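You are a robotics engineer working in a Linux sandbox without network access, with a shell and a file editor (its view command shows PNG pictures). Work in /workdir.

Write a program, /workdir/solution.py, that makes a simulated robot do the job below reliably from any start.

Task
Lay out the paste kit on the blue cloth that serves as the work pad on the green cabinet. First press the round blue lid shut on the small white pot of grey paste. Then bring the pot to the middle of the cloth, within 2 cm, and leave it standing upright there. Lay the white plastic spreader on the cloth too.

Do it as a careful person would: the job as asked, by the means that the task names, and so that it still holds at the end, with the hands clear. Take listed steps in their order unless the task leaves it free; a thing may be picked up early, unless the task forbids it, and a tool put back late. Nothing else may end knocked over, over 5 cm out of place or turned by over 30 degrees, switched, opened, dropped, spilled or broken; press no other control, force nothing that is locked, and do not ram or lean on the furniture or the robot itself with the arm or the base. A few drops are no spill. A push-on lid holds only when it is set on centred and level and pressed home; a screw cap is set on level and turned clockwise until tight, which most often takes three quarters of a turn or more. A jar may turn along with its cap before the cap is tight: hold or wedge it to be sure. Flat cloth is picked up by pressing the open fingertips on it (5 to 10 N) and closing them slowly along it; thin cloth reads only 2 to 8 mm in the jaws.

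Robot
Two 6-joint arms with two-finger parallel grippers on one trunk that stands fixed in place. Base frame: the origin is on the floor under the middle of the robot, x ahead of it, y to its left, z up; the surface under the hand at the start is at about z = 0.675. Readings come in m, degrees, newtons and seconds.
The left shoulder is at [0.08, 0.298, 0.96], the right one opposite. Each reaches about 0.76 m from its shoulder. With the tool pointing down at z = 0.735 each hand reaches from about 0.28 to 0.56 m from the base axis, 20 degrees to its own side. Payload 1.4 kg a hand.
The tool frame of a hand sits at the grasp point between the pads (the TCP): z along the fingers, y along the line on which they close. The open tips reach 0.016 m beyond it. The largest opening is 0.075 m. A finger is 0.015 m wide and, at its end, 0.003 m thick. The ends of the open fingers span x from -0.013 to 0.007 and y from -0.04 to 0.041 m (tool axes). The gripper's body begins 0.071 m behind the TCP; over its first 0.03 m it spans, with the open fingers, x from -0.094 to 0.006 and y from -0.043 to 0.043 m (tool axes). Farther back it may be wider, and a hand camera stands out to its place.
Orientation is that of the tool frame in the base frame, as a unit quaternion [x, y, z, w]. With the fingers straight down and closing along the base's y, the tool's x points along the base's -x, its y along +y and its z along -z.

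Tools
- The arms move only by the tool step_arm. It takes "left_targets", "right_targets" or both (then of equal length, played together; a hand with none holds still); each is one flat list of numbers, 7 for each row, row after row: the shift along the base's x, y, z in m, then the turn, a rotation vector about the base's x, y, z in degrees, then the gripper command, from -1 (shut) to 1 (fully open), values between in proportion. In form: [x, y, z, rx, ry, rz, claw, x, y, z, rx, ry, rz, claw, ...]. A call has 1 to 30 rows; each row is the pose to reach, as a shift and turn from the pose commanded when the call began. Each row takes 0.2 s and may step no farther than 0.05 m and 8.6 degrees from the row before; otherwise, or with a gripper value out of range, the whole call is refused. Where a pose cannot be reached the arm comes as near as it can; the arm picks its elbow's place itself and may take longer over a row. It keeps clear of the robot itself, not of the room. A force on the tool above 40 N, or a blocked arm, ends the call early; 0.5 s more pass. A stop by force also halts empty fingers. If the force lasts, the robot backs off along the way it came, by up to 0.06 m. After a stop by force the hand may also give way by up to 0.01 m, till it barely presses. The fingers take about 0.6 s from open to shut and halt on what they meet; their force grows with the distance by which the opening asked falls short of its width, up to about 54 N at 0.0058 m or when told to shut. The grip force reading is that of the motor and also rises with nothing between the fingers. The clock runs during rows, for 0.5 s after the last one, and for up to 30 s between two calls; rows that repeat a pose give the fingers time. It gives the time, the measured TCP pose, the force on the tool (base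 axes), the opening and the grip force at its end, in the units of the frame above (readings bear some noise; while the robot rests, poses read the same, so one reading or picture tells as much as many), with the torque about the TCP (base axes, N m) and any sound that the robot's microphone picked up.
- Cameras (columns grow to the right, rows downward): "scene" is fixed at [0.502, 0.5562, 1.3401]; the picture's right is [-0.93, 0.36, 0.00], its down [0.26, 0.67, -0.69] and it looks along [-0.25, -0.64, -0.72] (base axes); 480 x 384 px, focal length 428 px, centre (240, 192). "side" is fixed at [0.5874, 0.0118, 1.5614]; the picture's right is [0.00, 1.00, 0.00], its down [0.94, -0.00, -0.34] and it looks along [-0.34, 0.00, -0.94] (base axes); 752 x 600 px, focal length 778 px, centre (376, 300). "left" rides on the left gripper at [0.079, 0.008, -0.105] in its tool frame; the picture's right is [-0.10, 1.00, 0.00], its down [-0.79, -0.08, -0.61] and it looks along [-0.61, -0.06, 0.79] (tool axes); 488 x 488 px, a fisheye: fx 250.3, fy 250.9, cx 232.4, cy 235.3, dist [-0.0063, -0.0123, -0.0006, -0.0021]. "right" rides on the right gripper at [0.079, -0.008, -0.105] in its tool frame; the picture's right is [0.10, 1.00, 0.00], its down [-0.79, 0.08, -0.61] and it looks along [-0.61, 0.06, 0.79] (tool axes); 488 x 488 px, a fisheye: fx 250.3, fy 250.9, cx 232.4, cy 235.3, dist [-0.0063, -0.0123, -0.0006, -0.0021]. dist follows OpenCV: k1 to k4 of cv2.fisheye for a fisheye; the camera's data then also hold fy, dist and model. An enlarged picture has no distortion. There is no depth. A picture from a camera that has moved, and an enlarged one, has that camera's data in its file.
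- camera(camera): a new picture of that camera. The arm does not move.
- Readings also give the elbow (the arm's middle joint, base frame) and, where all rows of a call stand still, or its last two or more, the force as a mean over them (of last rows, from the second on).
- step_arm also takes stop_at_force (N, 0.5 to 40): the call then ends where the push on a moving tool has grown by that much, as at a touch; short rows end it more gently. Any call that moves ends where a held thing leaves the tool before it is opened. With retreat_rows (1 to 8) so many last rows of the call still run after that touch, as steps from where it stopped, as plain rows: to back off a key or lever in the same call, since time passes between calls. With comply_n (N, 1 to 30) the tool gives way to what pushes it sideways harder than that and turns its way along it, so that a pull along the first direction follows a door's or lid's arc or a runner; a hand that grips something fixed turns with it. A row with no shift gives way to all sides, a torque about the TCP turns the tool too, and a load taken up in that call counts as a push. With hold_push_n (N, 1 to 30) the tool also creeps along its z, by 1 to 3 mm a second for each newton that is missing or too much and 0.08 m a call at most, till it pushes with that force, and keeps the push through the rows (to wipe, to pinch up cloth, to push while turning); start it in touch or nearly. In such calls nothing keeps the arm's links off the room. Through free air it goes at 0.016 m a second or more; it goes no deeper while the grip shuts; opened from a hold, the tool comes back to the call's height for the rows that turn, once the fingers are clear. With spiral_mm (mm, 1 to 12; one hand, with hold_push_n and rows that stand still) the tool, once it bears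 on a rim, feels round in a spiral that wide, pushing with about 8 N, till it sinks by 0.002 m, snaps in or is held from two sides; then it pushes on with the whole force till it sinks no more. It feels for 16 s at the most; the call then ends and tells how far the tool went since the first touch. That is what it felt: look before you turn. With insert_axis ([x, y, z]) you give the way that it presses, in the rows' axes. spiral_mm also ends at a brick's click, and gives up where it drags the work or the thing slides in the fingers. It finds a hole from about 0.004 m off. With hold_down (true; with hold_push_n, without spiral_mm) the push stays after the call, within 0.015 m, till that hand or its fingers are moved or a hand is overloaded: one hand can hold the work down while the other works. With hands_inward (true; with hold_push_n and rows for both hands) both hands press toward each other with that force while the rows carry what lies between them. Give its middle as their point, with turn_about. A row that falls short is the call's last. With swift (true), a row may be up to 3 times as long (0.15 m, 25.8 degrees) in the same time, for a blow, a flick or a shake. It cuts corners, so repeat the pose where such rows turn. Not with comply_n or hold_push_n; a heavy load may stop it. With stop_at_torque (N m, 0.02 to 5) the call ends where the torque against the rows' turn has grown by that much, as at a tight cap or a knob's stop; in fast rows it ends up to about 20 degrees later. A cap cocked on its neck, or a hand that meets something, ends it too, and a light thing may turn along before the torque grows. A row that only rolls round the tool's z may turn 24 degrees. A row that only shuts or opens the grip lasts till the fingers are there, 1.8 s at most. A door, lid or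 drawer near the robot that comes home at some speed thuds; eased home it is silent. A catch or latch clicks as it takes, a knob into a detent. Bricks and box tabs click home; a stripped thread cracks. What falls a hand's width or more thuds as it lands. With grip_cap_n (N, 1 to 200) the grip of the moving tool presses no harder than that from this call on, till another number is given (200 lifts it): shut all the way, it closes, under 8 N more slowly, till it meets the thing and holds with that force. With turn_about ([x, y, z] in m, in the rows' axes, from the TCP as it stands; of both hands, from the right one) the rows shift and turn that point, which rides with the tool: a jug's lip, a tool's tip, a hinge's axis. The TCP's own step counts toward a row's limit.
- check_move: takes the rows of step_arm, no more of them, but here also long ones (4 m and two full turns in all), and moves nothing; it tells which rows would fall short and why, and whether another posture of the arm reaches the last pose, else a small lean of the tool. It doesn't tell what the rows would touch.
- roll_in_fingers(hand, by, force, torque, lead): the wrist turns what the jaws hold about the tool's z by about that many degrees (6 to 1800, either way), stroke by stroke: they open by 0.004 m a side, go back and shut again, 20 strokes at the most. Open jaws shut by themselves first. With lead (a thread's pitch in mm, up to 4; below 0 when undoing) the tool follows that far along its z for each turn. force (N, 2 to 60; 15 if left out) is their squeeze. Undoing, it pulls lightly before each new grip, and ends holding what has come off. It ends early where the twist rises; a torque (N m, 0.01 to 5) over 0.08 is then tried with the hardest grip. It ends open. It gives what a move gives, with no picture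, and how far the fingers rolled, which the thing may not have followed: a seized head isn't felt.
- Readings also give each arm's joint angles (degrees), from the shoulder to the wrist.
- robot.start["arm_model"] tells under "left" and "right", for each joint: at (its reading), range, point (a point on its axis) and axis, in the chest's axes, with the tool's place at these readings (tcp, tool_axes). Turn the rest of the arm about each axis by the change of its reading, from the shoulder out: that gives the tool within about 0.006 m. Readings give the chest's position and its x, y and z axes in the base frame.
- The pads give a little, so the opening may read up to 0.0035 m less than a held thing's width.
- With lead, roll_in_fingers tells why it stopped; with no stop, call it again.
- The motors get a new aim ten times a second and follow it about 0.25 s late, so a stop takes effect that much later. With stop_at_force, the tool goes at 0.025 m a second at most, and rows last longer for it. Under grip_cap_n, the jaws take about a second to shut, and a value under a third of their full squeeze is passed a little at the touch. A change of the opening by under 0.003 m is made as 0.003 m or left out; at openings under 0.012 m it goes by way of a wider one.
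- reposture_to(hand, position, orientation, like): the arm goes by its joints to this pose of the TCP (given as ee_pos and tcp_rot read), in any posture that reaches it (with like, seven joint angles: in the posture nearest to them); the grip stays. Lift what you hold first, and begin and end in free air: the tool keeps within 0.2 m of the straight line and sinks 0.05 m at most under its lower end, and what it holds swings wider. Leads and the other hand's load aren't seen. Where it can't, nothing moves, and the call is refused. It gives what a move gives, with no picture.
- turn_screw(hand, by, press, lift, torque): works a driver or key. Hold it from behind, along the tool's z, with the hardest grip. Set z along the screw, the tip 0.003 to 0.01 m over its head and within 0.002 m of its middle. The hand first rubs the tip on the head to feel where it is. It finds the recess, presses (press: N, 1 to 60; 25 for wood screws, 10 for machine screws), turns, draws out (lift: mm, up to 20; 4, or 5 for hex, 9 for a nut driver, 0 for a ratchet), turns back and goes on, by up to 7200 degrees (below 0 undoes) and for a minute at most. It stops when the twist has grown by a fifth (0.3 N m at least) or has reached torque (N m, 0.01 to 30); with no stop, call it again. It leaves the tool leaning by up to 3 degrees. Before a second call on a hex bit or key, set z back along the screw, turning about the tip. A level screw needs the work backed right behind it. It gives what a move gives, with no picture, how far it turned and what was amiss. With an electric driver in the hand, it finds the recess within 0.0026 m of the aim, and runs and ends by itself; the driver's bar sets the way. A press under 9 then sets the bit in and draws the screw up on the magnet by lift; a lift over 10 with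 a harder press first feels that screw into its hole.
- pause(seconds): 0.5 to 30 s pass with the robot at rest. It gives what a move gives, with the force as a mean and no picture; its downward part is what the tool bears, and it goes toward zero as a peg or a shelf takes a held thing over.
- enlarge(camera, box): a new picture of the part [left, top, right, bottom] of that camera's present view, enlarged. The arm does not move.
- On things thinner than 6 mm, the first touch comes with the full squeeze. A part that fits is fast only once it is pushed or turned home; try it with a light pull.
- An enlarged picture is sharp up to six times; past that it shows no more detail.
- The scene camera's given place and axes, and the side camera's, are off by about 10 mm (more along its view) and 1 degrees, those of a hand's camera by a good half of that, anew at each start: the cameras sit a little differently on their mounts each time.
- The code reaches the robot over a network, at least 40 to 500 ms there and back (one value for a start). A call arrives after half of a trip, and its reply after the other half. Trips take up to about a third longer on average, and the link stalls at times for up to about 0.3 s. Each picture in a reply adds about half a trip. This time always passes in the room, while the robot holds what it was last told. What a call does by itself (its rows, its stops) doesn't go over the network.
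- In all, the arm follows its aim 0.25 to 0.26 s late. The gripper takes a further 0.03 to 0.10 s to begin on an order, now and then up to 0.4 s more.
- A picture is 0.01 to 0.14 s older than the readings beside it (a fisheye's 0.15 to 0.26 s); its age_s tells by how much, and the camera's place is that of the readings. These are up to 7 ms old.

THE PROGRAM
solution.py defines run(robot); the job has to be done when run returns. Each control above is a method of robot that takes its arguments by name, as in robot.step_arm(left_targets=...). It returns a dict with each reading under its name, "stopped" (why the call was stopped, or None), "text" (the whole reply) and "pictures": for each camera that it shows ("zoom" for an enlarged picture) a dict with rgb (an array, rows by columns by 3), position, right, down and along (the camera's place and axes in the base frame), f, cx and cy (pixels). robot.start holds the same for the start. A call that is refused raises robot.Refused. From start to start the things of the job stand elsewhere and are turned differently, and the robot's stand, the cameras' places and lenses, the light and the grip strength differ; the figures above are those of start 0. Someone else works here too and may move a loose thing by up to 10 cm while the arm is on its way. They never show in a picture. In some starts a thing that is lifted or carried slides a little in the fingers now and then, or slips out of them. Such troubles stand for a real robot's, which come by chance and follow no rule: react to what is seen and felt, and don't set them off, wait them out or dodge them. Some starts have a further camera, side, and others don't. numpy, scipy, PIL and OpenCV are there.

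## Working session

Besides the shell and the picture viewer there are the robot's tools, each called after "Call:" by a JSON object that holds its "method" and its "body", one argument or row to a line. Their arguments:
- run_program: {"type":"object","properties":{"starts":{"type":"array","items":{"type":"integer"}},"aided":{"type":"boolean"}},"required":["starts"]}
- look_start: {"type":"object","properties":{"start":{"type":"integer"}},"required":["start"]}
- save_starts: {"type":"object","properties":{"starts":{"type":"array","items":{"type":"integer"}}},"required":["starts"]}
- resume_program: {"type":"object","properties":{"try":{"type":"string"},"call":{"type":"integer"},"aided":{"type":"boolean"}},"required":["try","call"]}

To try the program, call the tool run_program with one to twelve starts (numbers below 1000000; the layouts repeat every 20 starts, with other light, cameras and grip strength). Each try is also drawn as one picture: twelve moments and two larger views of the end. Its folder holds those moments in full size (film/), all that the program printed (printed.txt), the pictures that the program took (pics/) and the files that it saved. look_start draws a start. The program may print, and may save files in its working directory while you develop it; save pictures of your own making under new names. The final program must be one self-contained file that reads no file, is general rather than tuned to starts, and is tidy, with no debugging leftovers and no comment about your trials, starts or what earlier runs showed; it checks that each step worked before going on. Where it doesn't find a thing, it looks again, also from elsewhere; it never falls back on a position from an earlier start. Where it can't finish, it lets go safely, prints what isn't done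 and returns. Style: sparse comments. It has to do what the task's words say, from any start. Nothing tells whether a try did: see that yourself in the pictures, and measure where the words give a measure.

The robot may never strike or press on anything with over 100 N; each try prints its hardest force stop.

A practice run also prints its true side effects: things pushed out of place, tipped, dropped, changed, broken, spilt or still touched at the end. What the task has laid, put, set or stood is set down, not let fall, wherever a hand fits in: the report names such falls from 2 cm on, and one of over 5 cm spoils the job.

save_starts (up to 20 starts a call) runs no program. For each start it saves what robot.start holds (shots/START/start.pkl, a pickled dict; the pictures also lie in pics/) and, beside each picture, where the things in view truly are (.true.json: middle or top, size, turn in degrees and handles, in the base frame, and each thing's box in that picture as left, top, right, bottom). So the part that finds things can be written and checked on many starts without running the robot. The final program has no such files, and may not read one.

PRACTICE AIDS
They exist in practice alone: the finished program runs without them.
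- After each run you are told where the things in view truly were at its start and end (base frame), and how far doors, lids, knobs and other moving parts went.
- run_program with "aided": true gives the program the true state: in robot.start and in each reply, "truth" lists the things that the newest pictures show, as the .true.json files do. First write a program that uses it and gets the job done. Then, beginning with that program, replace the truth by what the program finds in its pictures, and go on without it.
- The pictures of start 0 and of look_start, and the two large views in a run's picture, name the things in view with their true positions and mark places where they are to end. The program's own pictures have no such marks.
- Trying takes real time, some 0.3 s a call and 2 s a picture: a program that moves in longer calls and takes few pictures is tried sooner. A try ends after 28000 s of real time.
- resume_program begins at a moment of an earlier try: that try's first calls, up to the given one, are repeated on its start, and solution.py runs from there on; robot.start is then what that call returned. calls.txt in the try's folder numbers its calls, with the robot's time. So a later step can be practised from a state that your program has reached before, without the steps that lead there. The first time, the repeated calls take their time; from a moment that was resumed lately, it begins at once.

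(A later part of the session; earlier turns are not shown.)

```bash
cd /workdir && cat kin.py exlib.py && cat ex4.py && cat t5.py
```

```text
import numpy as np, pickle
from scipy.spatial.transform import Rotation as Rot
from scipy.optimize import least_squares
class Kin:
    def __init__(s,m,chest):
        k=[i for i,a in enumerate(m['axis']) if np.linalg.norm(a)>0.5]
        s.k=k
        s.at=np.radians(np.array(m['at'])[k]); s.rng=np.radians(np.array(m['range'])[k])
        s.pt=np.array(m['point'])[k]+chest; s.ax=np.array(m['axis'])[k]; s.ax/=np.linalg.norm(s.ax,axis=1)[:,None]
        s.p=np.array(m['tcp'])+chest; s.R=Rot.from_matrix(np.array(m['tool_axes']).T).as_matrix()
    def fk(s,q):
        Rs=Rot.from_rotvec(s.ax*(q-s.at)[:,None]).as_matrix()
        p,R=s.p,s.R
        for i in range(5,-1,-1):
            p=s.pt[i]+Rs[i]@(p-s.pt[i]);R=Rs[i]@R
        return p,R
    def ik(s,p,R,q0=None):
        def f(q):
            a,B=s.fk(q);return np.r_[a-p,0.2*Rot.from_matrix(B@R.T).as_rotvec()]
        r=least_squares(f,np.clip(s.at if q0 is None else q0,s.rng[:,0]+1e-3,s.rng[:,1]-1e-3),bounds=(s.rng[:,0],s.rng[:,1]))
        return r.x,np.linalg.norm(r.fun)
def tool(yaw,tilt):
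    return (Rot.from_euler('z',yaw,degrees=True)*Rot.from_euler('y',180-tilt,degrees=True)).as_matrix()
if __name__=='__main__':
    np.set_printoptions(precision=3,suppress=True)
    d=pickle.load(open('shots/0/start.pkl','rb'))
    K=Kin(d['arm_model']['left'],np.array(d['chest position']))
    for s in range(1,20,3):
        e=pickle.load(open(f'shots/{s}/start.pkl','rb'))
        p,R=K.fk(np.radians(np.array(e['left_joint angles'])[K.k]))
        print(p-e['left_ee_pos'],np.degrees((Rot.from_matrix(R)*Rot.from_quat(e['left_tcp_rot']).inv()).as_rotvec()))
    for tilt in (0,10,20,30,35,40):
        for r in (0.22,0.26,0.3,0.4,0.45,0.48,0.5,0.53,0.56,0.58,0.6,0.62,0.64):
            q,e=K.ik(np.array([0.06+r,0.3,0.69]),tool(0,tilt))
            if e<0.01: print(tilt,r,np.degrees(q).round(0),round(e,4))
import numpy as np, pickle, cv2, time
from scipy.spatial.transform import Rotation as Rot
np.set_printoptions(precision=4,suppress=True,linewidth=160)
def tool(yaw,tilt):
    return (Rot.from_euler('z',yaw,degrees=True)*Rot.from_euler('y',180-tilt,degrees=True)).as_matrix()
class Ex:
    def __init__(s,robot):
        s.robot=robot; s.r=robot.start; s.log=[('start',robot.start)]; s.claw={'left':1.0,'right':1.0}
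        s.truth={}
        s.upd(robot.start)
    def upd(s,r):
        for t in (r.get('truth') or []): s.truth[t['name']]=t
    def pose(s,h): return np.array(s.r[h+'_ee_pos']),Rot.from_quat(s.r[h+'_tcp_rot']).as_matrix()
    def call(s,name,tag,**k):
        r=getattr(s.robot,name)(**k); s.log.append((tag,r)); r["args"]=k; s.upd(r)
        if 'left_ee_pos' in r: s.r=r
        return r
    def rel(s,h,d,rv=(0,0,0),claw=None,step=0.03,tag='',hold=0,**k):
        d=np.array(d,float);rv=np.array(rv,float)
        if claw is not None: s.claw[h]=claw
        n=int(min(30-hold,max(1,np.ceil(np.linalg.norm(d)/step),np.ceil(np.linalg.norm(rv)/6))))
        rows=[]
        for i in list(range(1,n+1))+[n]*hold: rows+=list(d*i/n)+list(rv*i/n)+[s.claw[h]]
        r=s.call('step_arm',tag,**{h+'_targets':[float(x) for x in rows]},**k)
        return r
    def go(s,h,p,R,tag='',**k):
        p0,R0=s.pose(h)
        r=s.rel(h,np.array(p)-p0,Rot.from_matrix(R@R0.T).as_rotvec(degrees=True),tag=tag,**k)
        p1,R1=s.pose(h)
        print(tag,'t',r['time_s'],'err mm',(p1-p)*1000,'deg',Rot.from_matrix(R1@R.T).as_rotvec(degrees=True).round(2),'F',r[h+'_wrist_force'],r['stopped'],list(r['pictures']))
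        return r
    def save(s): pickle.dump(s.log,open('log.pkl','wb'))
def run(robot):
    e=Ex(robot)
    try: main(e)
    finally: e.save()
def main(e):
    K=Kin(ARM['left'],np.array([0,0,0.96]))
    p0,R0=e.pose('left');e.claw['left']=-1
    def st(tag,r):
        p,R=e.pose('left');l=e.truth['paste pot lid'];q=e.truth['thermal paste pot']
        print(tag,((p-on)*1000).round(1),Rot.from_matrix(R@R0.T).as_rotvec(degrees=True).round(1),'F',r['left_wrist_force'],(np.array(l['centre'])*1000-[523,227,675]).round(),l['tilt'],(np.array(q['centre'])*1000-[523,227,675]).round(),q['tilt'],[x for x in r['text'].split('\n') if 'heard' in x],r['stopped'])
    def settle(t):
        for k in range(12):
            p,R=e.pose('left');d=t-p
            if np.linalg.norm(d[:2])<0.0004 and abs(d[2])<0.001: break
            e.rel('left',d*0.7,Rot.from_matrix(R0@R.T).as_rotvec(degrees=True)*0.5,step=0.003)
        return k
    def jac(q,arm):
        p,R=K.fk(q);J=[]
        for i in range(6):
            a,B=K.fk(q+np.eye(6)[i]*1e-6);J.append((a+B@arm-p-R@arm)/1e-6)
        return np.array(J).T
    def push(F0,F1,dz=0):
        q=np.radians(np.array(e.r['left_joint angles'])[K.k])
        dq=jac(q0,np.array([0,0,0.012])).T@np.array([0,0,-1.])/np.array([80,80,80,10,10,10])
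        a,A=K.fk(q0+dq*F0);b,B=K.fk(q0+dq*F1)
        return e.rel('left',b-a+[0,0,-dz],Rot.from_matrix(B@A.T).as_rotvec(degrees=True),step=0.003,hold=2)
    on=p0-np.array([0.0008,0.0005,0.0043])
    q0=np.radians(np.array(e.r['left_joint angles'])[K.k])
    pot0=np.array([0.523,0.227,0.685])
    for off in ([0,0.004],[0.003,0],[0,-0.002],[-0.0015,0],[0.001,0.001]):
        k=settle(on+[*off,0.012])
        for i in range(16):
            p,R=e.pose('left');d=(on+[*off,0]-p)*0.8;d[2]=-0.002
            r=e.rel('left',d,Rot.from_matrix(R0@R.T).as_rotvec(degrees=True)*0.4,step=0.002)
            z=e.pose('left')[0][2]-on[2]
            if z<0.002: st(f'  {off}',r)
            if z<-0.005: break
        if off==[0.001,0.001]: break
        e.rel('left',[0,0,0.035],step=0.003)
        e.call('camera','c',camera='left')
        on[:2]+=(np.array(e.truth['thermal paste pot']['centre'])-pot0)[:2];pot0=np.array(e.truth['thermal paste pot']['centre'])
    for F in range(0,24,2):
        r=push(F,F+2);st(f'  {F+2}N',r)
    st('back',push(24,0))
    st('up',e.rel('left',[0,0,0.03],step=0.01))
import sys;sys.path.insert(0,'src')
from a_vision import *
import pickle,json,glob,time
np.set_printoptions(precision=0,suppress=True,linewidth=200)
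def truth(s):
    T={}
    for f in glob.glob(f'shots/{s}/pics/*.true.json'):
        for t in json.load(open(f))['things']: T[t['name']]=t
    return [np.array(T[n]['centre'])[:2] for n in ('paste pot lid','thermal paste pot','plastic paste spreader','microfibre cloth')],T['plastic paste spreader']['yaw']
t0=time.time()
f=lambda a:'   --    ' if a is None else '%4.0f %4.0f'%tuple(a*1000)
for c in sys.argv[1:]:
  for s in range(20):
    d=pickle.load(open(f'shots/{s}/start.pkl','rb'));T,yaw=truth(s)
    v=View(d['pictures'][c])
    l=find_round(v,'lid');p=find_round(v,'pot');sp=find_spreader(v);cl=find_cloth(v)
    e=[None if a is None else a[:2]-t for a,t in zip((l,p,sp and sp.middle,cl and cl.middle),T)]
    print(c,'%2d'%s,'|'.join(f(a) for a in e),'| %3.0f'%((heading(sp.along)-yaw+90)%180-90) if sp else '|  --','%.2f'%cl.weight if cl else '', 'cloth-pot',f(e[3]-e[1]) if e[3] is not None and e[1] is not None else '')
print(time.time()-t0)
```

```bash
cd /workdir && cat vis0.py && cat ex2.py ex3.py && cat mont.py && python3 -c "
import pickle
d=pickle.load(open('shots/0/start.pkl','rb'))
print(d.keys());print(d['arm_model']);print(d['text'])"
```

```text
import numpy as np, cv2
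from scipy.spatial.transform import Rotation as Rot
from scipy import ndimage as ndi
UP=np.array([0.,0.,1.])
def unit(v): return v/np.linalg.norm(v,axis=-1,keepdims=True)
class View:
    def __init__(s,pic):
        s.rgb=np.asarray(pic['rgb'],np.float32); s.pos=np.array(pic['position'],float)
        s.axes=Rot.from_matrix(np.array([pic['right'],pic['down'],pic['along']],float)).as_matrix()
        s.f=np.array([pic['f'],pic.get('fy',pic['f'])]); s.c=np.array([pic['cx'],pic['cy']])
        s.dist=np.array(pic['dist']) if pic.get('model')=='fisheye' else None
    def bend(s,t): return t*np.polyval(np.r_[s.dist[::-1],1.0],t*t)
    def project(s,P):
        q=(np.asarray(P)-s.pos)@s.axes.T
        if s.dist is None: return q[...,:2]/np.maximum(q[...,2:],1e-6)*s.f+s.c
        r=np.maximum(np.linalg.norm(q[...,:2],axis=-1,keepdims=True),1e-9)
        return q[...,:2]/r*s.bend(np.minimum(np.arctan2(r,q[...,2:]),1.4))*s.f+s.c
    def rays(s,px):
        m=(np.asarray(px,float)-s.c)/s.f
        if s.dist is None: q=np.concatenate([m,np.ones_like(m[...,:1])],-1)
        else:
            r=np.maximum(np.linalg.norm(m,axis=-1,keepdims=True),1e-9); g=np.linspace(0,1.4,200); t=np.interp(r,s.bend(g),g)
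            q=np.concatenate([m/r*np.sin(t),np.cos(t)],-1)
        return unit(q@s.axes)
    def sample(s,px,img=None):
        px=np.asarray(px,np.float32)-0.5
        return cv2.remap(s.rgb if img is None else img,px[...,0],px[...,1],cv2.INTER_LINEAR)
def outline(cam,c,n,r,h,m=40):
    """silhouette points, a second point a little along the edge, kind"""
    d=cam-c; u=unit(d-n*(d@n)); v=np.cross(n,u)
    a0=np.arccos(min(r/max(d@u,1e-6),0.999))
    def ring(a,z): return c+n*z+r*(np.cos(a)[:,None]*u+np.sin(a)[:,None]*v)
    near=np.linspace(-a0,a0,m+2)[1:-1]; far=np.linspace(a0,2*np.pi-a0,m+12)[1:-1]
    P=[ring(near,0),ring(far,h),ring(near,h)];T=[ring(near+.01,0),ring(far+.01,h),ring(near+.01,h)]
    K=[0]*m+[1]*len(far)+[2]*m
    for sg in (1,-1):
        z=np.linspace(.15,.85,6)[:,None]*h
        P.append(ring(np.full(6,sg*a0),z));T.append(ring(np.full(6,sg*a0),z+sg*1e-4));K+=[3]*6
    return np.vstack(P),np.vstack(T),np.array(K)
def edges(view,c,n,r,h,reach):
    P,T,K=outline(view.pos,c,n,r,h)
    p=view.project(P);t=unit(view.project(T)-p);nr=np.stack([t[:,1],-t[:,0]],1)
    mid=view.project(c+n*h*np.where(K==2,1,.5)[:,None]); nr*=np.sign(((p-mid)*nr).sum(1))[:,None]
    s=np.arange(-reach-4,reach+4.01,.5)
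    prof=np.mean([view.sample(p[:,None]+nr[:,None]*s[None,:,None]+t[:,None]*k) for k in (-1,0,1)],0)
    sil=prof[...,2]-0.35*prof[...,1]; lum=prof[...,2]
    f=np.where((K==2)[:,None],lum,sil)
    g=-ndi.gaussian_filter1d(f,2.0,axis=1,order=1)
    g[:,:8]=0;g[:,-8:]=0
    i=np.clip(g.argmax(1),1,len(s)-2);j=np.arange(len(i))
    a,b,cc=g[j,i-1],g[j,i],g[j,i+1]
    off=s[i]+0.25*(a-cc)/np.minimum(a-2*b+cc,-1e-6)
    ok=(b>1.5)&(i>8)&(i<len(s)-9)
    return p+nr*off[:,None],nr,ok,K
def fit(view,c,n,r,h,kinds=(0,1,2,3),reaches=(25,10,4,3),sig=0.1):
    n0=n.copy()
    for reach in reaches:
        q,nr,ok,K=edges(view,c,n,r,h,reach); ok&=np.isin(K,kinds)
        if reach>5: ok&=K!=2
        for it in range(4):
            def res(x):
                nn=unit(n+np.r_[x[3:],0]); return ((view.project(outline(view.pos,c+x[:3],nn,r,h)[0])-q)*nr).sum(1)[ok]
            e=res(np.zeros(5));J=np.stack([(res(np.eye(5)[k]*1e-5)-e)/1e-5 for k in range(5)],1)
            sc=max(0.3,1.5*np.median(abs(e))); w=1/(1+(e/sc/1.5)**2)/sc**2
            A=J.T@(J*w[:,None]);b=J.T@(w*e)
            A[3,3]+=sig**-2;A[4,4]+=sig**-2;b[3:]+=(n-n0)[:2]/sig**2
            x=-np.linalg.solve(A,b);c=c+x[:3];n=unit(n+np.r_[x[3:],0])
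    return c,n,np.median(abs(e)),np.sqrt(np.diag(np.linalg.inv(A))),(q,ok)
def tips(view,p,R,width,dbg=None):
    """fingertip midpoint in the tool frame as the camera sees it"""
    rays=[]
    for sg in (1,-1):
        g=np.arange(-0.02,0.02,0.0002)
        tip=p+R@np.array([0.0,sg*(width/2+0.0015),0.016])
        w=unit(tip-view.pos); a=unit(R[:,2]-w*(R[:,2]@w)); b=np.cross(w,a)
        P=tip+g[:,None,None]*a+g[None,:,None]*b
        im=cv2.GaussianBlur(view.sample(view.project(P)),(0,0),1.0)
        top=im.max(2); dark=(top<85)&(im[...,2]<1.3*im[...,0]+6)&(im[...,1]<1.45*im[...,2]+6)
        dark=ndi.binary_opening(dark,iterations=2)
        lab,n=ndi.label(dark)
        if dbg is not None: dbg.append(np.hstack([im,np.dstack([dark]*3)*255]))
        k=lab[0][lab[0]>0]
        if not len(k): return None
        m=lab==np.bincount(k).argmax()
        end=np.nonzero(m.any(1))[0].max()
        if end>len(g)-8 or end<30: return None
        wid=m[end-10].sum()*0.2
        if not 1<wid<7: return None
        col=np.nonzero(m[end-7:end-2])[1].mean()
        rays.append(unit(tip+g[end]*a+(g[0]+col*0.0002)*b-view.pos)@R)
    t=np.linalg.lstsq(np.stack([rays[0],-rays[1]],1),np.array([0,width+0.003,0]),rcond=None)[0]
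    return (view.pos-p)@R+(rays[0]*t[0]+rays[1]*t[1])/2, np.linalg.norm(rays[0]*t[0]-rays[1]*t[1]-[0,width+.003,0])
def run(robot):
    e=Ex(robot)
    try: main(e)
    finally: e.save()
def short(r,h='left'):
    t=[l for l in r['text'].split('\n') if not l.startswith(('left','right','chest','time'))]
    print('   ',r['time_s'],r[h+'_ee_pos'],'F',r[h+'_wrist_force'],'T',r[h+'_ft_torque'],'w',r[h+'_grip_width'],r[h+'_gripper_force'],'stopped',r['stopped'],t)
def main(e):
    lid=np.array(e.truth['paste pot lid']['centre'])-[0,0,0.005]; pot=np.array(e.truth['thermal paste pot']['centre'])-[0,0,0.01]
    e.go('right',[0.30,-0.33,0.93],tool(-5,0),'park')
    def zoom(box=[140,100,340,300]): return View(e.call('enlarge','zoom',camera='left',box=box)['pictures']['zoom'])
    def side(c):
        for cam in ('scene','side'):
            v=View(e.robot.start['pictures'][cam]);q=v.project(c);w=0.07*v.f[0]/np.linalg.norm(c-v.pos)
            try: e.call('enlarge','ext',camera=cam,box=[int(q[0]-w),int(q[1]-w*.8),int(q[0]+w),int(q[1]+w*.8)])
            except Exception as ex: print(ex)
    TH=15
    yaw=np.degrees(np.arctan2(lid[1]-0.3,lid[0]-0.06))
    R0=tool(yaw,TH)
    for k in range(2): e.go('left',lid+[0,0,0.045],R0,'hover')
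    v=zoom();p,R=e.pose('left')
    tip=tips(v,p,R,0.075)[0]-[0.003,0,0];print('tip',tip)
    c,n,res,sd,_=fit(v,lid,UP,0.0245,0.01,(0,1,3),(40,25,10,4,3));print('lid',c,np.degrees(n),res)
    E=Rot.align_vectors([UP],[n])[0].as_matrix()
    R1=E.T@R0
    for hh in (0.015,0.0025):
        d=E@(c+n*hh-(p+R@tip))
        tgt=p+R@tip+d-R1@tip
        for k in range(2): e.go('left',tgt,R1,'down')
        v=zoom();p,R=e.pose('left')
        c,n,res,sd,_=fit(v,c,n,0.0245,0.01,(0,1,3),(20,10,4,3));print('lid',c,np.degrees(n),res,'tip-lid',(p+R@tip-c)*1000)
    side(lid)
    short(e.rel('left',[0,0,0],claw=-1,grip_cap_n=40,hold=2))
    short(e.rel('left',[0,0,0.06],step=0.02))
    v=zoom();p1,R1=e.pose('left')
    cl,nl,res,sd,_=fit(v,p1+R1@R.T@(c-p),n,0.0245,0.01,(0,1,3),(20,10,4,3));print('held',cl,np.degrees(nl),res)
    lt=R1.T@(cl-p1);ln=R1.T@nl;print('in tool',lt*1000,ln)
    yaw2=np.degrees(np.arctan2(pot[1]-0.3,pot[0]-0.06))
    R2=Rot.from_euler('z',yaw2-yaw,degrees=True).as_matrix()@R1
    cp=pot+(c-lid);npot=n
    for hh in (0.06,0.06,0.028,0.024):
        tgt=cp+npot*0+UP*hh-R2@lt if hh==0.06 and not hasattr(e,'seen') else p+E@(cp+npot*hh-(p+R@lt))+R@lt-R2@lt
        for k in range(2): e.go('left',tgt,R2,'over')
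        e.seen=1
        v=zoom();p,R=e.pose('left')
        if hh>0.05: cp,npot,res,sd,_=fit(v,cp,npot,0.022,0.02,(0,1,2,3),(25,25,10,4,3))
        else: cp,npot,res,sd,_=fit(v,cp,npot,0.022,0.02,(0,3),(10,10,4,3),sig=1e-4)
        cl,nl,res2,sd2,_=fit(v,p+R@lt,R@ln,0.0245,0.01,(0,1,3),(4,3))
        E=Rot.align_vectors([UP],[npot])[0].as_matrix()
        print('pot',cp,np.degrees(npot),res,sd,'lid-pot',E@(p+R@lt-cp)*1000,'seen',E@(cl-cp)*1000,'tilt',np.degrees(E@R@ln))
        if hh>0.05: R2=Rot.align_vectors([npot],[R@ln])[0].as_matrix()@R
    side(pot)
    d=-E@(p+R@lt-cp);d[2]=0
    short(e.rel('left',d+[0,0,-0.016],step=0.003,stop_at_force=6))
    zoom()
    short(e.rel('left',[0,0,0],hold=10,hold_push_n=25,insert_axis=[0,0,-1]))
    print(e.truth['paste pot lid'],e.truth['thermal paste pot'])
    zoom();side(pot)
    short(e.rel('left',[0,0,0.03],step=0.01))
    zoom()
    print(e.truth['paste pot lid'],e.truth['thermal paste pot'])
def run(robot):
    e=Ex(robot)
    try: main(e)
    finally: e.save()
def short(r,h='left'):
    t=[l for l in r['text'].split('\n') if not l.startswith(('left','right','chest','time'))]
    print('   ',r['time_s'],r[h+'_ee_pos'],'F',r[h+'_wrist_force'],'T',r[h+'_ft_torque'],'w',r[h+'_grip_width'],r[h+'_gripper_force'],'stopped',r['stopped'],t)
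def main(e):
    e.go('right',[0.30,-0.33,0.93],tool(-5,0),'park')
    e.go('left',[0.42,0.30,0.76],tool(0,15),'a',claw=-1)
    e.go('left',[0.42,0.30,0.70],tool(0,15),'a')
    rng=np.random.default_rng(0)
    for k in range(3): short(e.rel('left',[0,0,-0.008],step=0.004,hold=2))
    for k in range(10):
        d=rng.normal(size=3)*[0.004,0.004,0.002];rv=rng.normal(size=3)*[2,2,3]
        short(e.rel('left',d,rv,step=0.004,hold=2))
        short(e.rel('left',-d,-rv,step=0.004,hold=2))
    short(e.rel('left',[0,0,0.06],step=0.02,hold=2))
    for k in range(10):
        d=rng.normal(size=3)*0.008;rv=rng.normal(size=3)*3
        short(e.rel('left',d,rv,step=0.01,hold=2))
        short(e.rel('left',-d,-rv,step=0.01,hold=2))
    p,R=e.pose('left')
    e.go('left',[0.42,0.30,0.80],tool(-70,0),'a',claw=1)
    c=e.pose('left')[0]
    for cam in ('scene',):
            v=View(e.robot.start['pictures'][cam]);q=v.project(c+[0,0,.03]);w=0.09*v.f[0]/np.linalg.norm(c-v.pos)
            e.call('enlarge','ext',camera=cam,box=[int(q[0]-w),int(q[1]-w*.8),int(q[0]+w),int(q[1]+w*.8)])
import cv2,numpy as np,sys
def mont(files,out,cols=4,w=None,labels=None):
    ims=[cv2.imread(f) if isinstance(f,str) else f for f in files]
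    if w: ims=[cv2.resize(i,(w,int(i.shape[0]*w/i.shape[1])),interpolation=cv2.INTER_AREA if w<i.shape[1] else cv2.INTER_CUBIC) for i in ims]
    H=max(i.shape[0] for i in ims);W=max(i.shape[1] for i in ims)
    rows=(len(ims)+cols-1)//cols
    M=np.zeros((rows*H,cols*W,3),np.uint8)
    for k,i in enumerate(ims):
        r,c=divmod(k,cols);M[r*H:r*H+i.shape[0],c*W:c*W+i.shape[1]]=i
        cv2.putText(M,str(labels[k] if labels else k),(c*W+3,r*H+16),0,0.55,(0,255,255),2)
    cv2.imwrite(out,M)
if __name__=='__main__':
    mont(sys.argv[4:],sys.argv[1],int(sys.argv[2]),int(sys.argv[3]) or None,[f.split('/')[-1][:-4] for f in sys.argv[4:]])
dict_keys(['stopped', 'text', 'time_s', 'left_ee_pos', 'left_tcp_rot', 'left_wrist_force', 'left_ft_torque', 'left_grip_width', 'left_gripper_force', 'left_joint angles', 'left_elbow', 'right_ee_pos', 'right_tcp_rot', 'right_wrist_force', 'right_ft_torque', 'right_grip_width', 'right_gripper_force', 'right_joint angles', 'right_elbow', 'chest position', 'chest axes', 'pictures', 'arm_model'])
{'left': {'at': [6.31, 10.62, 0.0, 93.2, 76.05, 89.62, 5.73], 'range': [[-148.0, 173.0], [-88.0, 118.0], [0.0, 0.0], [2.0, 175.0], [-88.0, 88.0], [2.0, 178.0], [-118.0, 118.0]], 'point': [[0.06, 0.3, -0.0409], [0.0799, 0.2978, 0.0], [0.0799, 0.2978, 0.0], [0.1282, 0.2924, 0.2595], [0.3789, 0.2647, 0.2592], [0.4184, 0.2604, 0.1853], [0.3792, 0.2645, 0.1499]], 'axis': [[0.0, 0.0, -1.0], [0.1099, 0.9939, 0.0], [0.0, 0.0, 0.0], [0.1099, 0.9939, 0.0], [0.1099, 0.9939, 0.0], [0.9939, -0.1099, 0.0023], [-0.0015, 0.0068, 1.0]], 'slides': [False, False, False, False, False, False, False], 'tcp': [0.3354, 0.264, 0.0189], 'tool_axes': [[-0.9999, 0.0102, -0.0016], [0.0102, 0.9999, -0.0068], [0.0015, -0.0068, -1.0]]}, 'right': {'at': [37.29, 27.01, 0.0, 83.02,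 69.79, 89.59, 37.05], 'range': [[-148.0, 173.0], [-88.0, 118.0], [0.0, 0.0], [2.0, 175.0], [-88.0, 88.0], [2.0, 178.0], [-118.0, 118.0]], 'point': [[0.06, -0.3, -0.0409], [0.0759, -0.2879, 0.0], [0.0759, -0.2879, 0.0], [0.1713, -0.2152, 0.2352], [0.3708, -0.0633, 0.2077], [0.4024, -0.0393, 0.1338], [0.3709, -0.0629, 0.0984]], 'axis': [[0.0, 0.0, 1.0], [-0.6058, 0.7956, 0.0], [0.0, 0.0, 0.0], [-0.6058, 0.7956, 0.0], [-0.6058, 0.7956, 0.0], [-0.7956, -0.6058, -0.0033], [-0.0017, 0.0076, -1.0]], 'slides': [False, False, False, False, False, False, False], 'tcp': [0.3267, -0.0621, -0.0325], 'tool_axes': [[-1.0, -0.0043, 0.0017], [-0.0043, 1.0, 0.0076], [-0.0017, 0.0076, -1.0]]}}
time_s: 0.0
left_ee_pos: [0.3351, 0.264, 0.979]
left_tcp_rot: [0.005, 1.0, -0.004, 0.001]
left_wrist_force: [-0.5, -0.3, -0.6]
left_ft_torque: [-0.01, 0.04, -0.02]
left_grip_width: 0.0751
left_gripper_force: 0.0
left_joint angles: [6.3, 10.6, 0.0, 93.2, 76.0, 89.6, 5.7]
left_elbow: [0.1281, 0.292, 1.219]
right_ee_pos: [0.3267, -0.0623, 0.9275]
right_tcp_rot: [-0.002, 1.0, 0.003, -0.001]
right_wrist_force: [-1.2, -0.8, 0.7]
right_ft_torque: [0.01, 0.01, -0.01]
right_grip_width: 0.0751
right_gripper_force: 0.0
right_joint angles: [37.3, 27.0, 0.0, 83.0, 69.8, 89.6, 37.0]
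right_elbow: [0.1712, -0.2152, 1.195]
chest position: [0.0, -0.0001, 0.9601]
chest axes: [[1.0, -0.0002, 0.0], [0.0002, 1.0, 0.0], [0.0, 0.0, 1.0]]
```

View /workdir/start0/pics/000_scene.png

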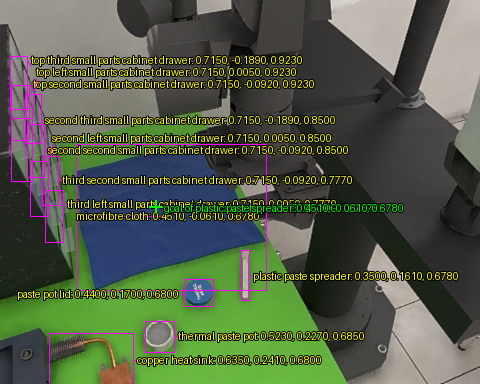

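View /workdir/start0/pics/000_left.png

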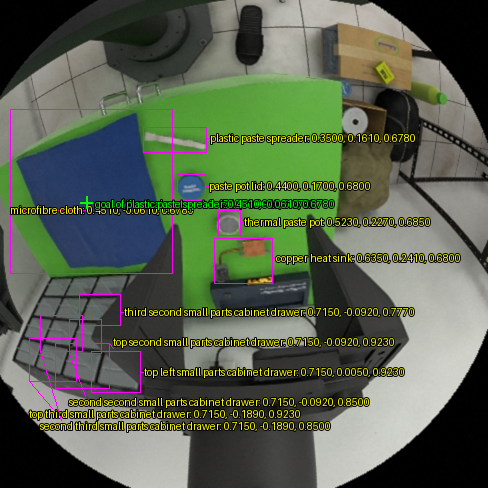

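```bash
cd /workdir && ls runs/002_start0 runs/002_start0/pics runs/003_start0/pics && cat runs/003_start0/printed.txt | cut -c1-260 | head -50
```

```text
runs/002_start0:
calls.txt
film
film.png
log.pkl
pics
printed.txt
solution.py

runs/002_start0/pics:
000_left.json
000_left.png
000_right.json
000_right.png
000_scene.json
000_scene.png
000_side.json
000_side.png
006_left.json
006_left.png
007_zoom.json
007_zoom.png
011_left.json
011_left.png
013_zoom.json
013_zoom.png
017_left.json
017_left.png
018_zoom.json
018_zoom.png
021_left.json
021_left.png
023_left.json
023_left.png
025_left.json
025_left.png
027_left.json
027_left.png
028_zoom.json
028_zoom.png
034_left.json
034_left.png
036_zoom.json
036_zoom.png
037_zoom.json
037_zoom.png

runs/003_start0/pics:
000_left.json
000_left.png
000_right.json
000_right.png
000_scene.json
000_scene.png
000_side.json
000_side.png
005_zoom.json
005_zoom.png
008_zoom.json
008_zoom.png
012_zoom.json
012_zoom.png
013_zoom.json
013_zoom.png
014_zoom.json
014_zoom.png
018_zoom.json
018_zoom.png
021_zoom.json
021_zoom.png
025_zoom.json
025_zoom.png
028_zoom.json
028_zoom.png
031_zoom.json
031_zoom.png
032_zoom.json
032_zoom.png
034_zoom.json
034_zoom.png
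036_zoom.json
036_zoom.png
039_zoom.json
039_zoom.png
040_zoom.json
040_zoom.png
041_zoom.json
041_zoom.png
043_zoom.json
043_zoom.png
park t 2.5 err mm [ 1.6 -0.1 -2.1] deg [ 0.01  0.23 -0.04] F [5.3, 0.3, 1.2] None []
hover t 5.3 err mm [-1.2  1.8  2.5] deg [-0.17  0.01  0.76] F [-6.2, 1.9, 2.9] None []
hover t 6.3 err mm [ 0.1 -0.6 -0.5] deg [-0.05 -0.02 -0.16] F [-4.1, 1.6, 1.9] None []
tip [-0.0044  0.0057  0.0122]
lid [0.4469 0.1708 0.6781] [-0.0082  1.1194 57.2848] 0.1414738935848064
down t 7.6 err mm [ 5.9753 -1.2178  2.7844] deg [ 0.36 -0.83 -0.22] F [-0.1, -0.1, 2.4] None []
down t 8.6 err mm [-0.8247 -0.5178 -2.0156] deg [ 0.05  0.02 -0.42] F [-3.2, 0.7, 2.8] None []
lid [0.4473 0.1724 0.678 ] [-0.0648  1.3499 57.2798] 0.17520526999114044 tip-lid [-1.2185 -1.5551 13.1117]
down t 9.9 err mm [-2.43   -0.1663  0.88  ] deg [ 0.05  0.27 -0.07] F [-3.4, 1.2, 3.4] None []
down t 10.8 err mm [-2.33    0.1337  0.58  ] deg [-0.26  0.69  0.12] F [-4.1, 1.2, 2.6] None []
lid [0.4478 0.1735 0.6783] [-0.019   1.3355 57.2802] 0.25016028260390905 tip-lid [-2.9557 -0.7545  2.7002]
    14.6 [0.4365, 0.1687, 0.6917] F [-3.2, 1.1, 3.0] T [-0.02, 0.02, -0.02] w 0.0476 31.8 stopped None []
    15.9 [0.4341, 0.1696, 0.742] F [-1.4, -0.1, -2.8] T [-0.09, -0.07, 0.04] w 0.0476 32.3 stopped None []
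held [0.4434 0.1713 0.729 ] [ 0.409   0.7104 57.2899] 0.20860694058283352
in tool [-4.8054  5.014  14.541 ] [-0.2509 -0.0155 -0.9679]
over t 17.9 err mm [0.9045 0.9886 8.5879] deg [-0.14 -0.97 -0.03] F [-9.6, 1.6, 1.8] None []
over t 18.9 err mm [0.6045 0.4886 0.4879] deg [ 0.18  0.05 -0.13] F [-3.8, 0.7, 1.2] None []
pot [0.5299 0.2309 0.679 ] [-0.1105  0.9469 57.2878] 0.1153921609659064 [0.0001 0.     0.0001 0.0013 0.0015] lid-pot [ 1.6321 -0.9185 59.7106] seen [ 1.119  -0.6752 59.1436] tilt [ 0.4381 -0.3588 57.293 ]
over t 20.3 err mm [ 1.7312 -0.4989 -1.8416] deg [0.19 0.11 0.21] F [3.1, -0.7, 0.0] None []
over t 21.2 err mm [-0.9688  0.0011 -3.8416] deg [0.23 0.57 0.2 ] F [4.0, -0.9, -0.3] None []
pot [0.5303 0.2319 0.68  ] [-0.0484  0.9872 57.2873] 0.134796954748085 [0.0001 0.     0.0001 0.0013 0.0016] lid-pot [-1.5789 -0.819  55.1623] seen [-1.8974 -0.3126 55.116 ] tilt [ 0.5011 -0.2648 57.293 ]
over t 22.5 err mm [ 3.4345 -1.5779  8.925 ] deg [-0.23 -1.43 -0.02] F [-7.2, 0.1, 1.6] None []
over t 23.5 err mm [-1.3655  0.5221 -3.575 ] deg [0.13 0.53 0.21] F [-8.8, 1.5, 3.0] None []
pot [0.5298 0.2329 0.6797] [-0.0485  0.9872 57.2873] 0.13087455215324106 [0.0001 0.     0.0002 0.0001 0.0001] lid-pot [-1.0748  0.0889 24.6391] seen [-0.5466  0.6642 24.846 ] tilt [ 0.5262 -0.1246 57.2932]
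over t 24.8 err mm [1.3579 0.1274 1.4141] deg [-0.21  0.08 -0.17] F [-1.1, -1.2, 1.9] None []
over t 25.7 err mm [0.7579 0.1274 0.4141] deg [-0.09  0.07 -0.15] F [0.8, -0.3, -0.3] None []
pot [0.5298 0.2325 0.6798] [-0.0487  0.9873 57.2873] 0.1200578810005265 [0.0001 0.     0.0002 0.0001 0.0001] lid-pot [ 0.8075  0.5311 24.2955] seen [ 0.8183  0.812  23.9334] tilt [ 0.0734  0.0949 57.2957]
    28.4 [0.5197, 0.23, 0.7095] F [-0.2, 0.1, -0.4] T [-0.04, -0.02, 0.0] w 0.0476 32.1 stopped stopped in row 4 (left hand): the force on the tool changed by as much as was asked; the commanded pose now lies on the row's line, as far along as the tool got ["s
    31.7 [0.5472, 0.2259, 0.7024] F [-6.1, 0.7, 18.0] T [0.03, 0.19, -0.02] w 0.0476 31.2 stopped None ['heard: snap']
{'name': 'paste pot lid', 'centre': [0.55, 0.224, 0.693], 'size': [0.049, 0.049, 0.01], 'yaw': -82.0, 'tilt': 0, 'foot_top_z': [0.688, 0.698]} {'name': 'thermal paste pot', 'centre': [0.55, 0.224, 0.685], 'size': [0.044, 0.044, 0.02], 'yaw': 39.0, 'tilt': 0, '
    34.2 [0.5474, 0.2258, 0.7045] F [9.1, -1.1, 4.7] T [0.06, 0.13, 0.02] w 0.0476 31.6 stopped None []
{'name': 'paste pot lid', 'centre': [0.551, 0.224, 0.693], 'size': [0.049, 0.049, 0.01], 'yaw': -82.0, 'tilt': 0, 'foot_top_z': [0.688, 0.698]} {'name': 'thermal paste pot', 'centre': [0.551, 0.224, 0.685], 'size': [0.044, 0.044, 0.02], 'yaw': 39.0, 'tilt': 0,
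```

```bash
cd /workdir && python3 mont.py v/m.png 4 300 runs/003_start0/pics/{005,012,014,018,025,031,034,040}_zoom.png
```

```text
(no output)
```

View /workdir/v/m.png

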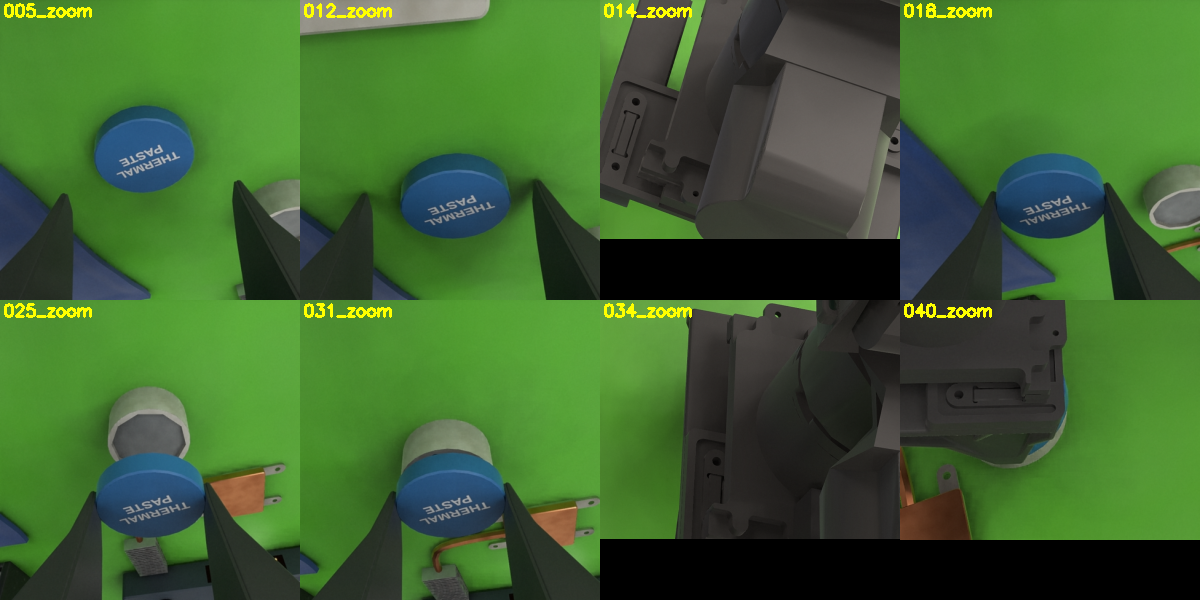

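```bash
cd /workdir && python3 - <<'E'
import json,glob
for s in (0,4,19):
    T={}
    for f in glob.glob(f'shots/{s}/pics/*.true.json'):
        for t in json.load(open(f))['things']: T[t['name']]=t
    for n,t in T.items():
        if 'drawer' not in n: print(s,n,t['centre'],t['size'],t.get('yaw'))
E
cat runs/003_start0/pics/005_zoom.json; cat start0/pics/000_left.json; grep -n "stopped" runs/00[3-6]*/printed.txt | grep -v "stopped None" | cut -c1-500 | head
```

```text
0 thermal paste pot [0.523, 0.227, 0.685] [0.044, 0.044, 0.02] 37.0
{"position": [0.3445, 0.2103, 0.8008], "right": [0.4126, 0.9106, 0.0243], "down": [0.5442, -0.2679, 0.7951], "along": [0.7304, -0.3148, -0.6061], "f": 511.3, "cx": 222.6, "cy": 337.7, "age_s": 0.193}{"position": [0.2562, 0.273, 1.0838], "right": [0.107, 0.9943, -0.0074], "down": [0.7849, -0.0799, 0.6144], "along": [0.6102, -0.0716, -0.789], "f": 250.3, "cx": 232.4, "cy": 235.3, "fy": 250.9, "dist": [-0.0063, -0.0123, -0.0006, -0.0021], "model": "fisheye", "age_s": 0.208}runs/003_start0/printed.txt:28:    28.4 [0.5197, 0.23, 0.7095] F [-0.2, 0.1, -0.4] T [-0.04, -0.02, 0.0] w 0.0476 32.1 stopped stopped in row 4 (left hand): the force on the tool changed by as much as was asked; the commanded pose now lies on the row's line, as far along as the tool got ["stopped in row 4 (left hand): the force on the tool changed by as much as was asked; the commanded pose now lies on the row's line, as far along as the tool got"]Traceback (most recent call last):
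  File "<stdin>", line 7, in <module>
KeyError: 'size'
```

```bash
cd /workdir && python3 - <<'E'
import json,glob
for s in (0,4):
    T={}
    for f in glob.glob(f'shots/{s}/pics/*.true.json'):
        for t in json.load(open(f))['things']: T[t['name']]=t
    for n,t in T.items():
        if 'drawer' not in n: print(s,{k:v for k,v in t.items() if k!='box'})
E
```

```text
0 {'name': 'thermal paste pot', 'centre': [0.523, 0.227, 0.685], 'size': [0.044, 0.044, 0.02], 'yaw': 37.0, 'tilt': 0, 'foot_top_z': [0.675, 0.695]}
0 {'name': 'microfibre cloth', 'centre': [0.451, -0.061, 0.678], 'corners': [[0.606, -0.223, 0.678], [0.608, 0.1, 0.68], [0.286, 0.108, 0.678], [0.283, -0.215, 0.679]], 'top_z': 0.681, 'own_corners': [[0.286, 0.108, 0.678], [0.283, -0.215, 0.679], [0.606, -0.223, 0.678], [0.608, 0.1, 0.68]], 'lies_open': 1.0}
0 {'name': 'plastic paste spreader', 'centre': [0.35, 0.161, 0.678], 'size': [0.105, 0.016, 0.006], 'yaw': 68.0, 'tilt': 0, 'foot_top_z': [0.675, 0.681]}
0 {'name': 'paste pot lid', 'centre': [0.44, 0.17, 0.68], 'size': [0.049, 0.049, 0.01], 'yaw': -90.0, 'tilt': 0, 'foot_top_z': [0.675, 0.685]}
0 {'name': 'laptop processor', 'centre': [0.716, -0.092, 0.761], 'size': [0.035, 0.035, 0.003], 'yaw': -90.0, 'tilt': 0, 'foot_top_z': [0.76, 0.762]}
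0 {'name': 'wireless card', 'centre': [0.681, 0.005, 0.761], 'size': [0.03, 0.027, 0.003], 'yaw': -90.0, 'tilt': 0, 'foot_top_z': [0.76, 0.762]}
0 {'name': 'copper heat sink', 'centre': [0.635, 0.241, 0.68], 'size': [0.13, 0.115, 0.012], 'yaw': -90.0, 'tilt': 0, 'foot_top_z': [0.674, 0.686]}
4 {'name': 'thermal paste pot', 'centre': [0.611, 0.115, 0.685], 'size': [0.044, 0.044, 0.02], 'yaw': 58.0, 'tilt': 0, 'foot_top_z': [0.675, 0.695]}
4 {'name': 'microfibre cloth', 'centre': [0.551, -0.161, 0.678], 'corners': [[0.706, -0.323, 0.678], [0.708, 0.0, 0.68], [0.386, 0.008, 0.678], [0.383, -0.315, 0.679]], 'top_z': 0.681, 'own_corners': [[0.386, 0.008, 0.678], [0.383, -0.315, 0.679], [0.706, -0.323, 0.678], [0.708, 0.0, 0.68]], 'lies_open': 1.0}
4 {'name': 'plastic paste spreader', 'centre': [0.402, 0.115, 0.678], 'size': [0.105, 0.016, 0.006], 'yaw': -101.0, 'tilt': 0, 'foot_top_z': [0.675, 0.681]}
4 {'name': 'paste pot lid', 'centre': [0.54, 0.07, 0.68], 'size': [0.049, 0.049, 0.01], 'yaw': -90.0, 'tilt': 0, 'foot_top_z': [0.675, 0.685]}
4 {'name': 'copper heat sink', 'centre': [0.735, 0.141, 0.68], 'size': [0.13, 0.115, 0.012], 'yaw': -90.0, 'tilt': 0, 'foot_top_z': [0.674, 0.686]}
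```

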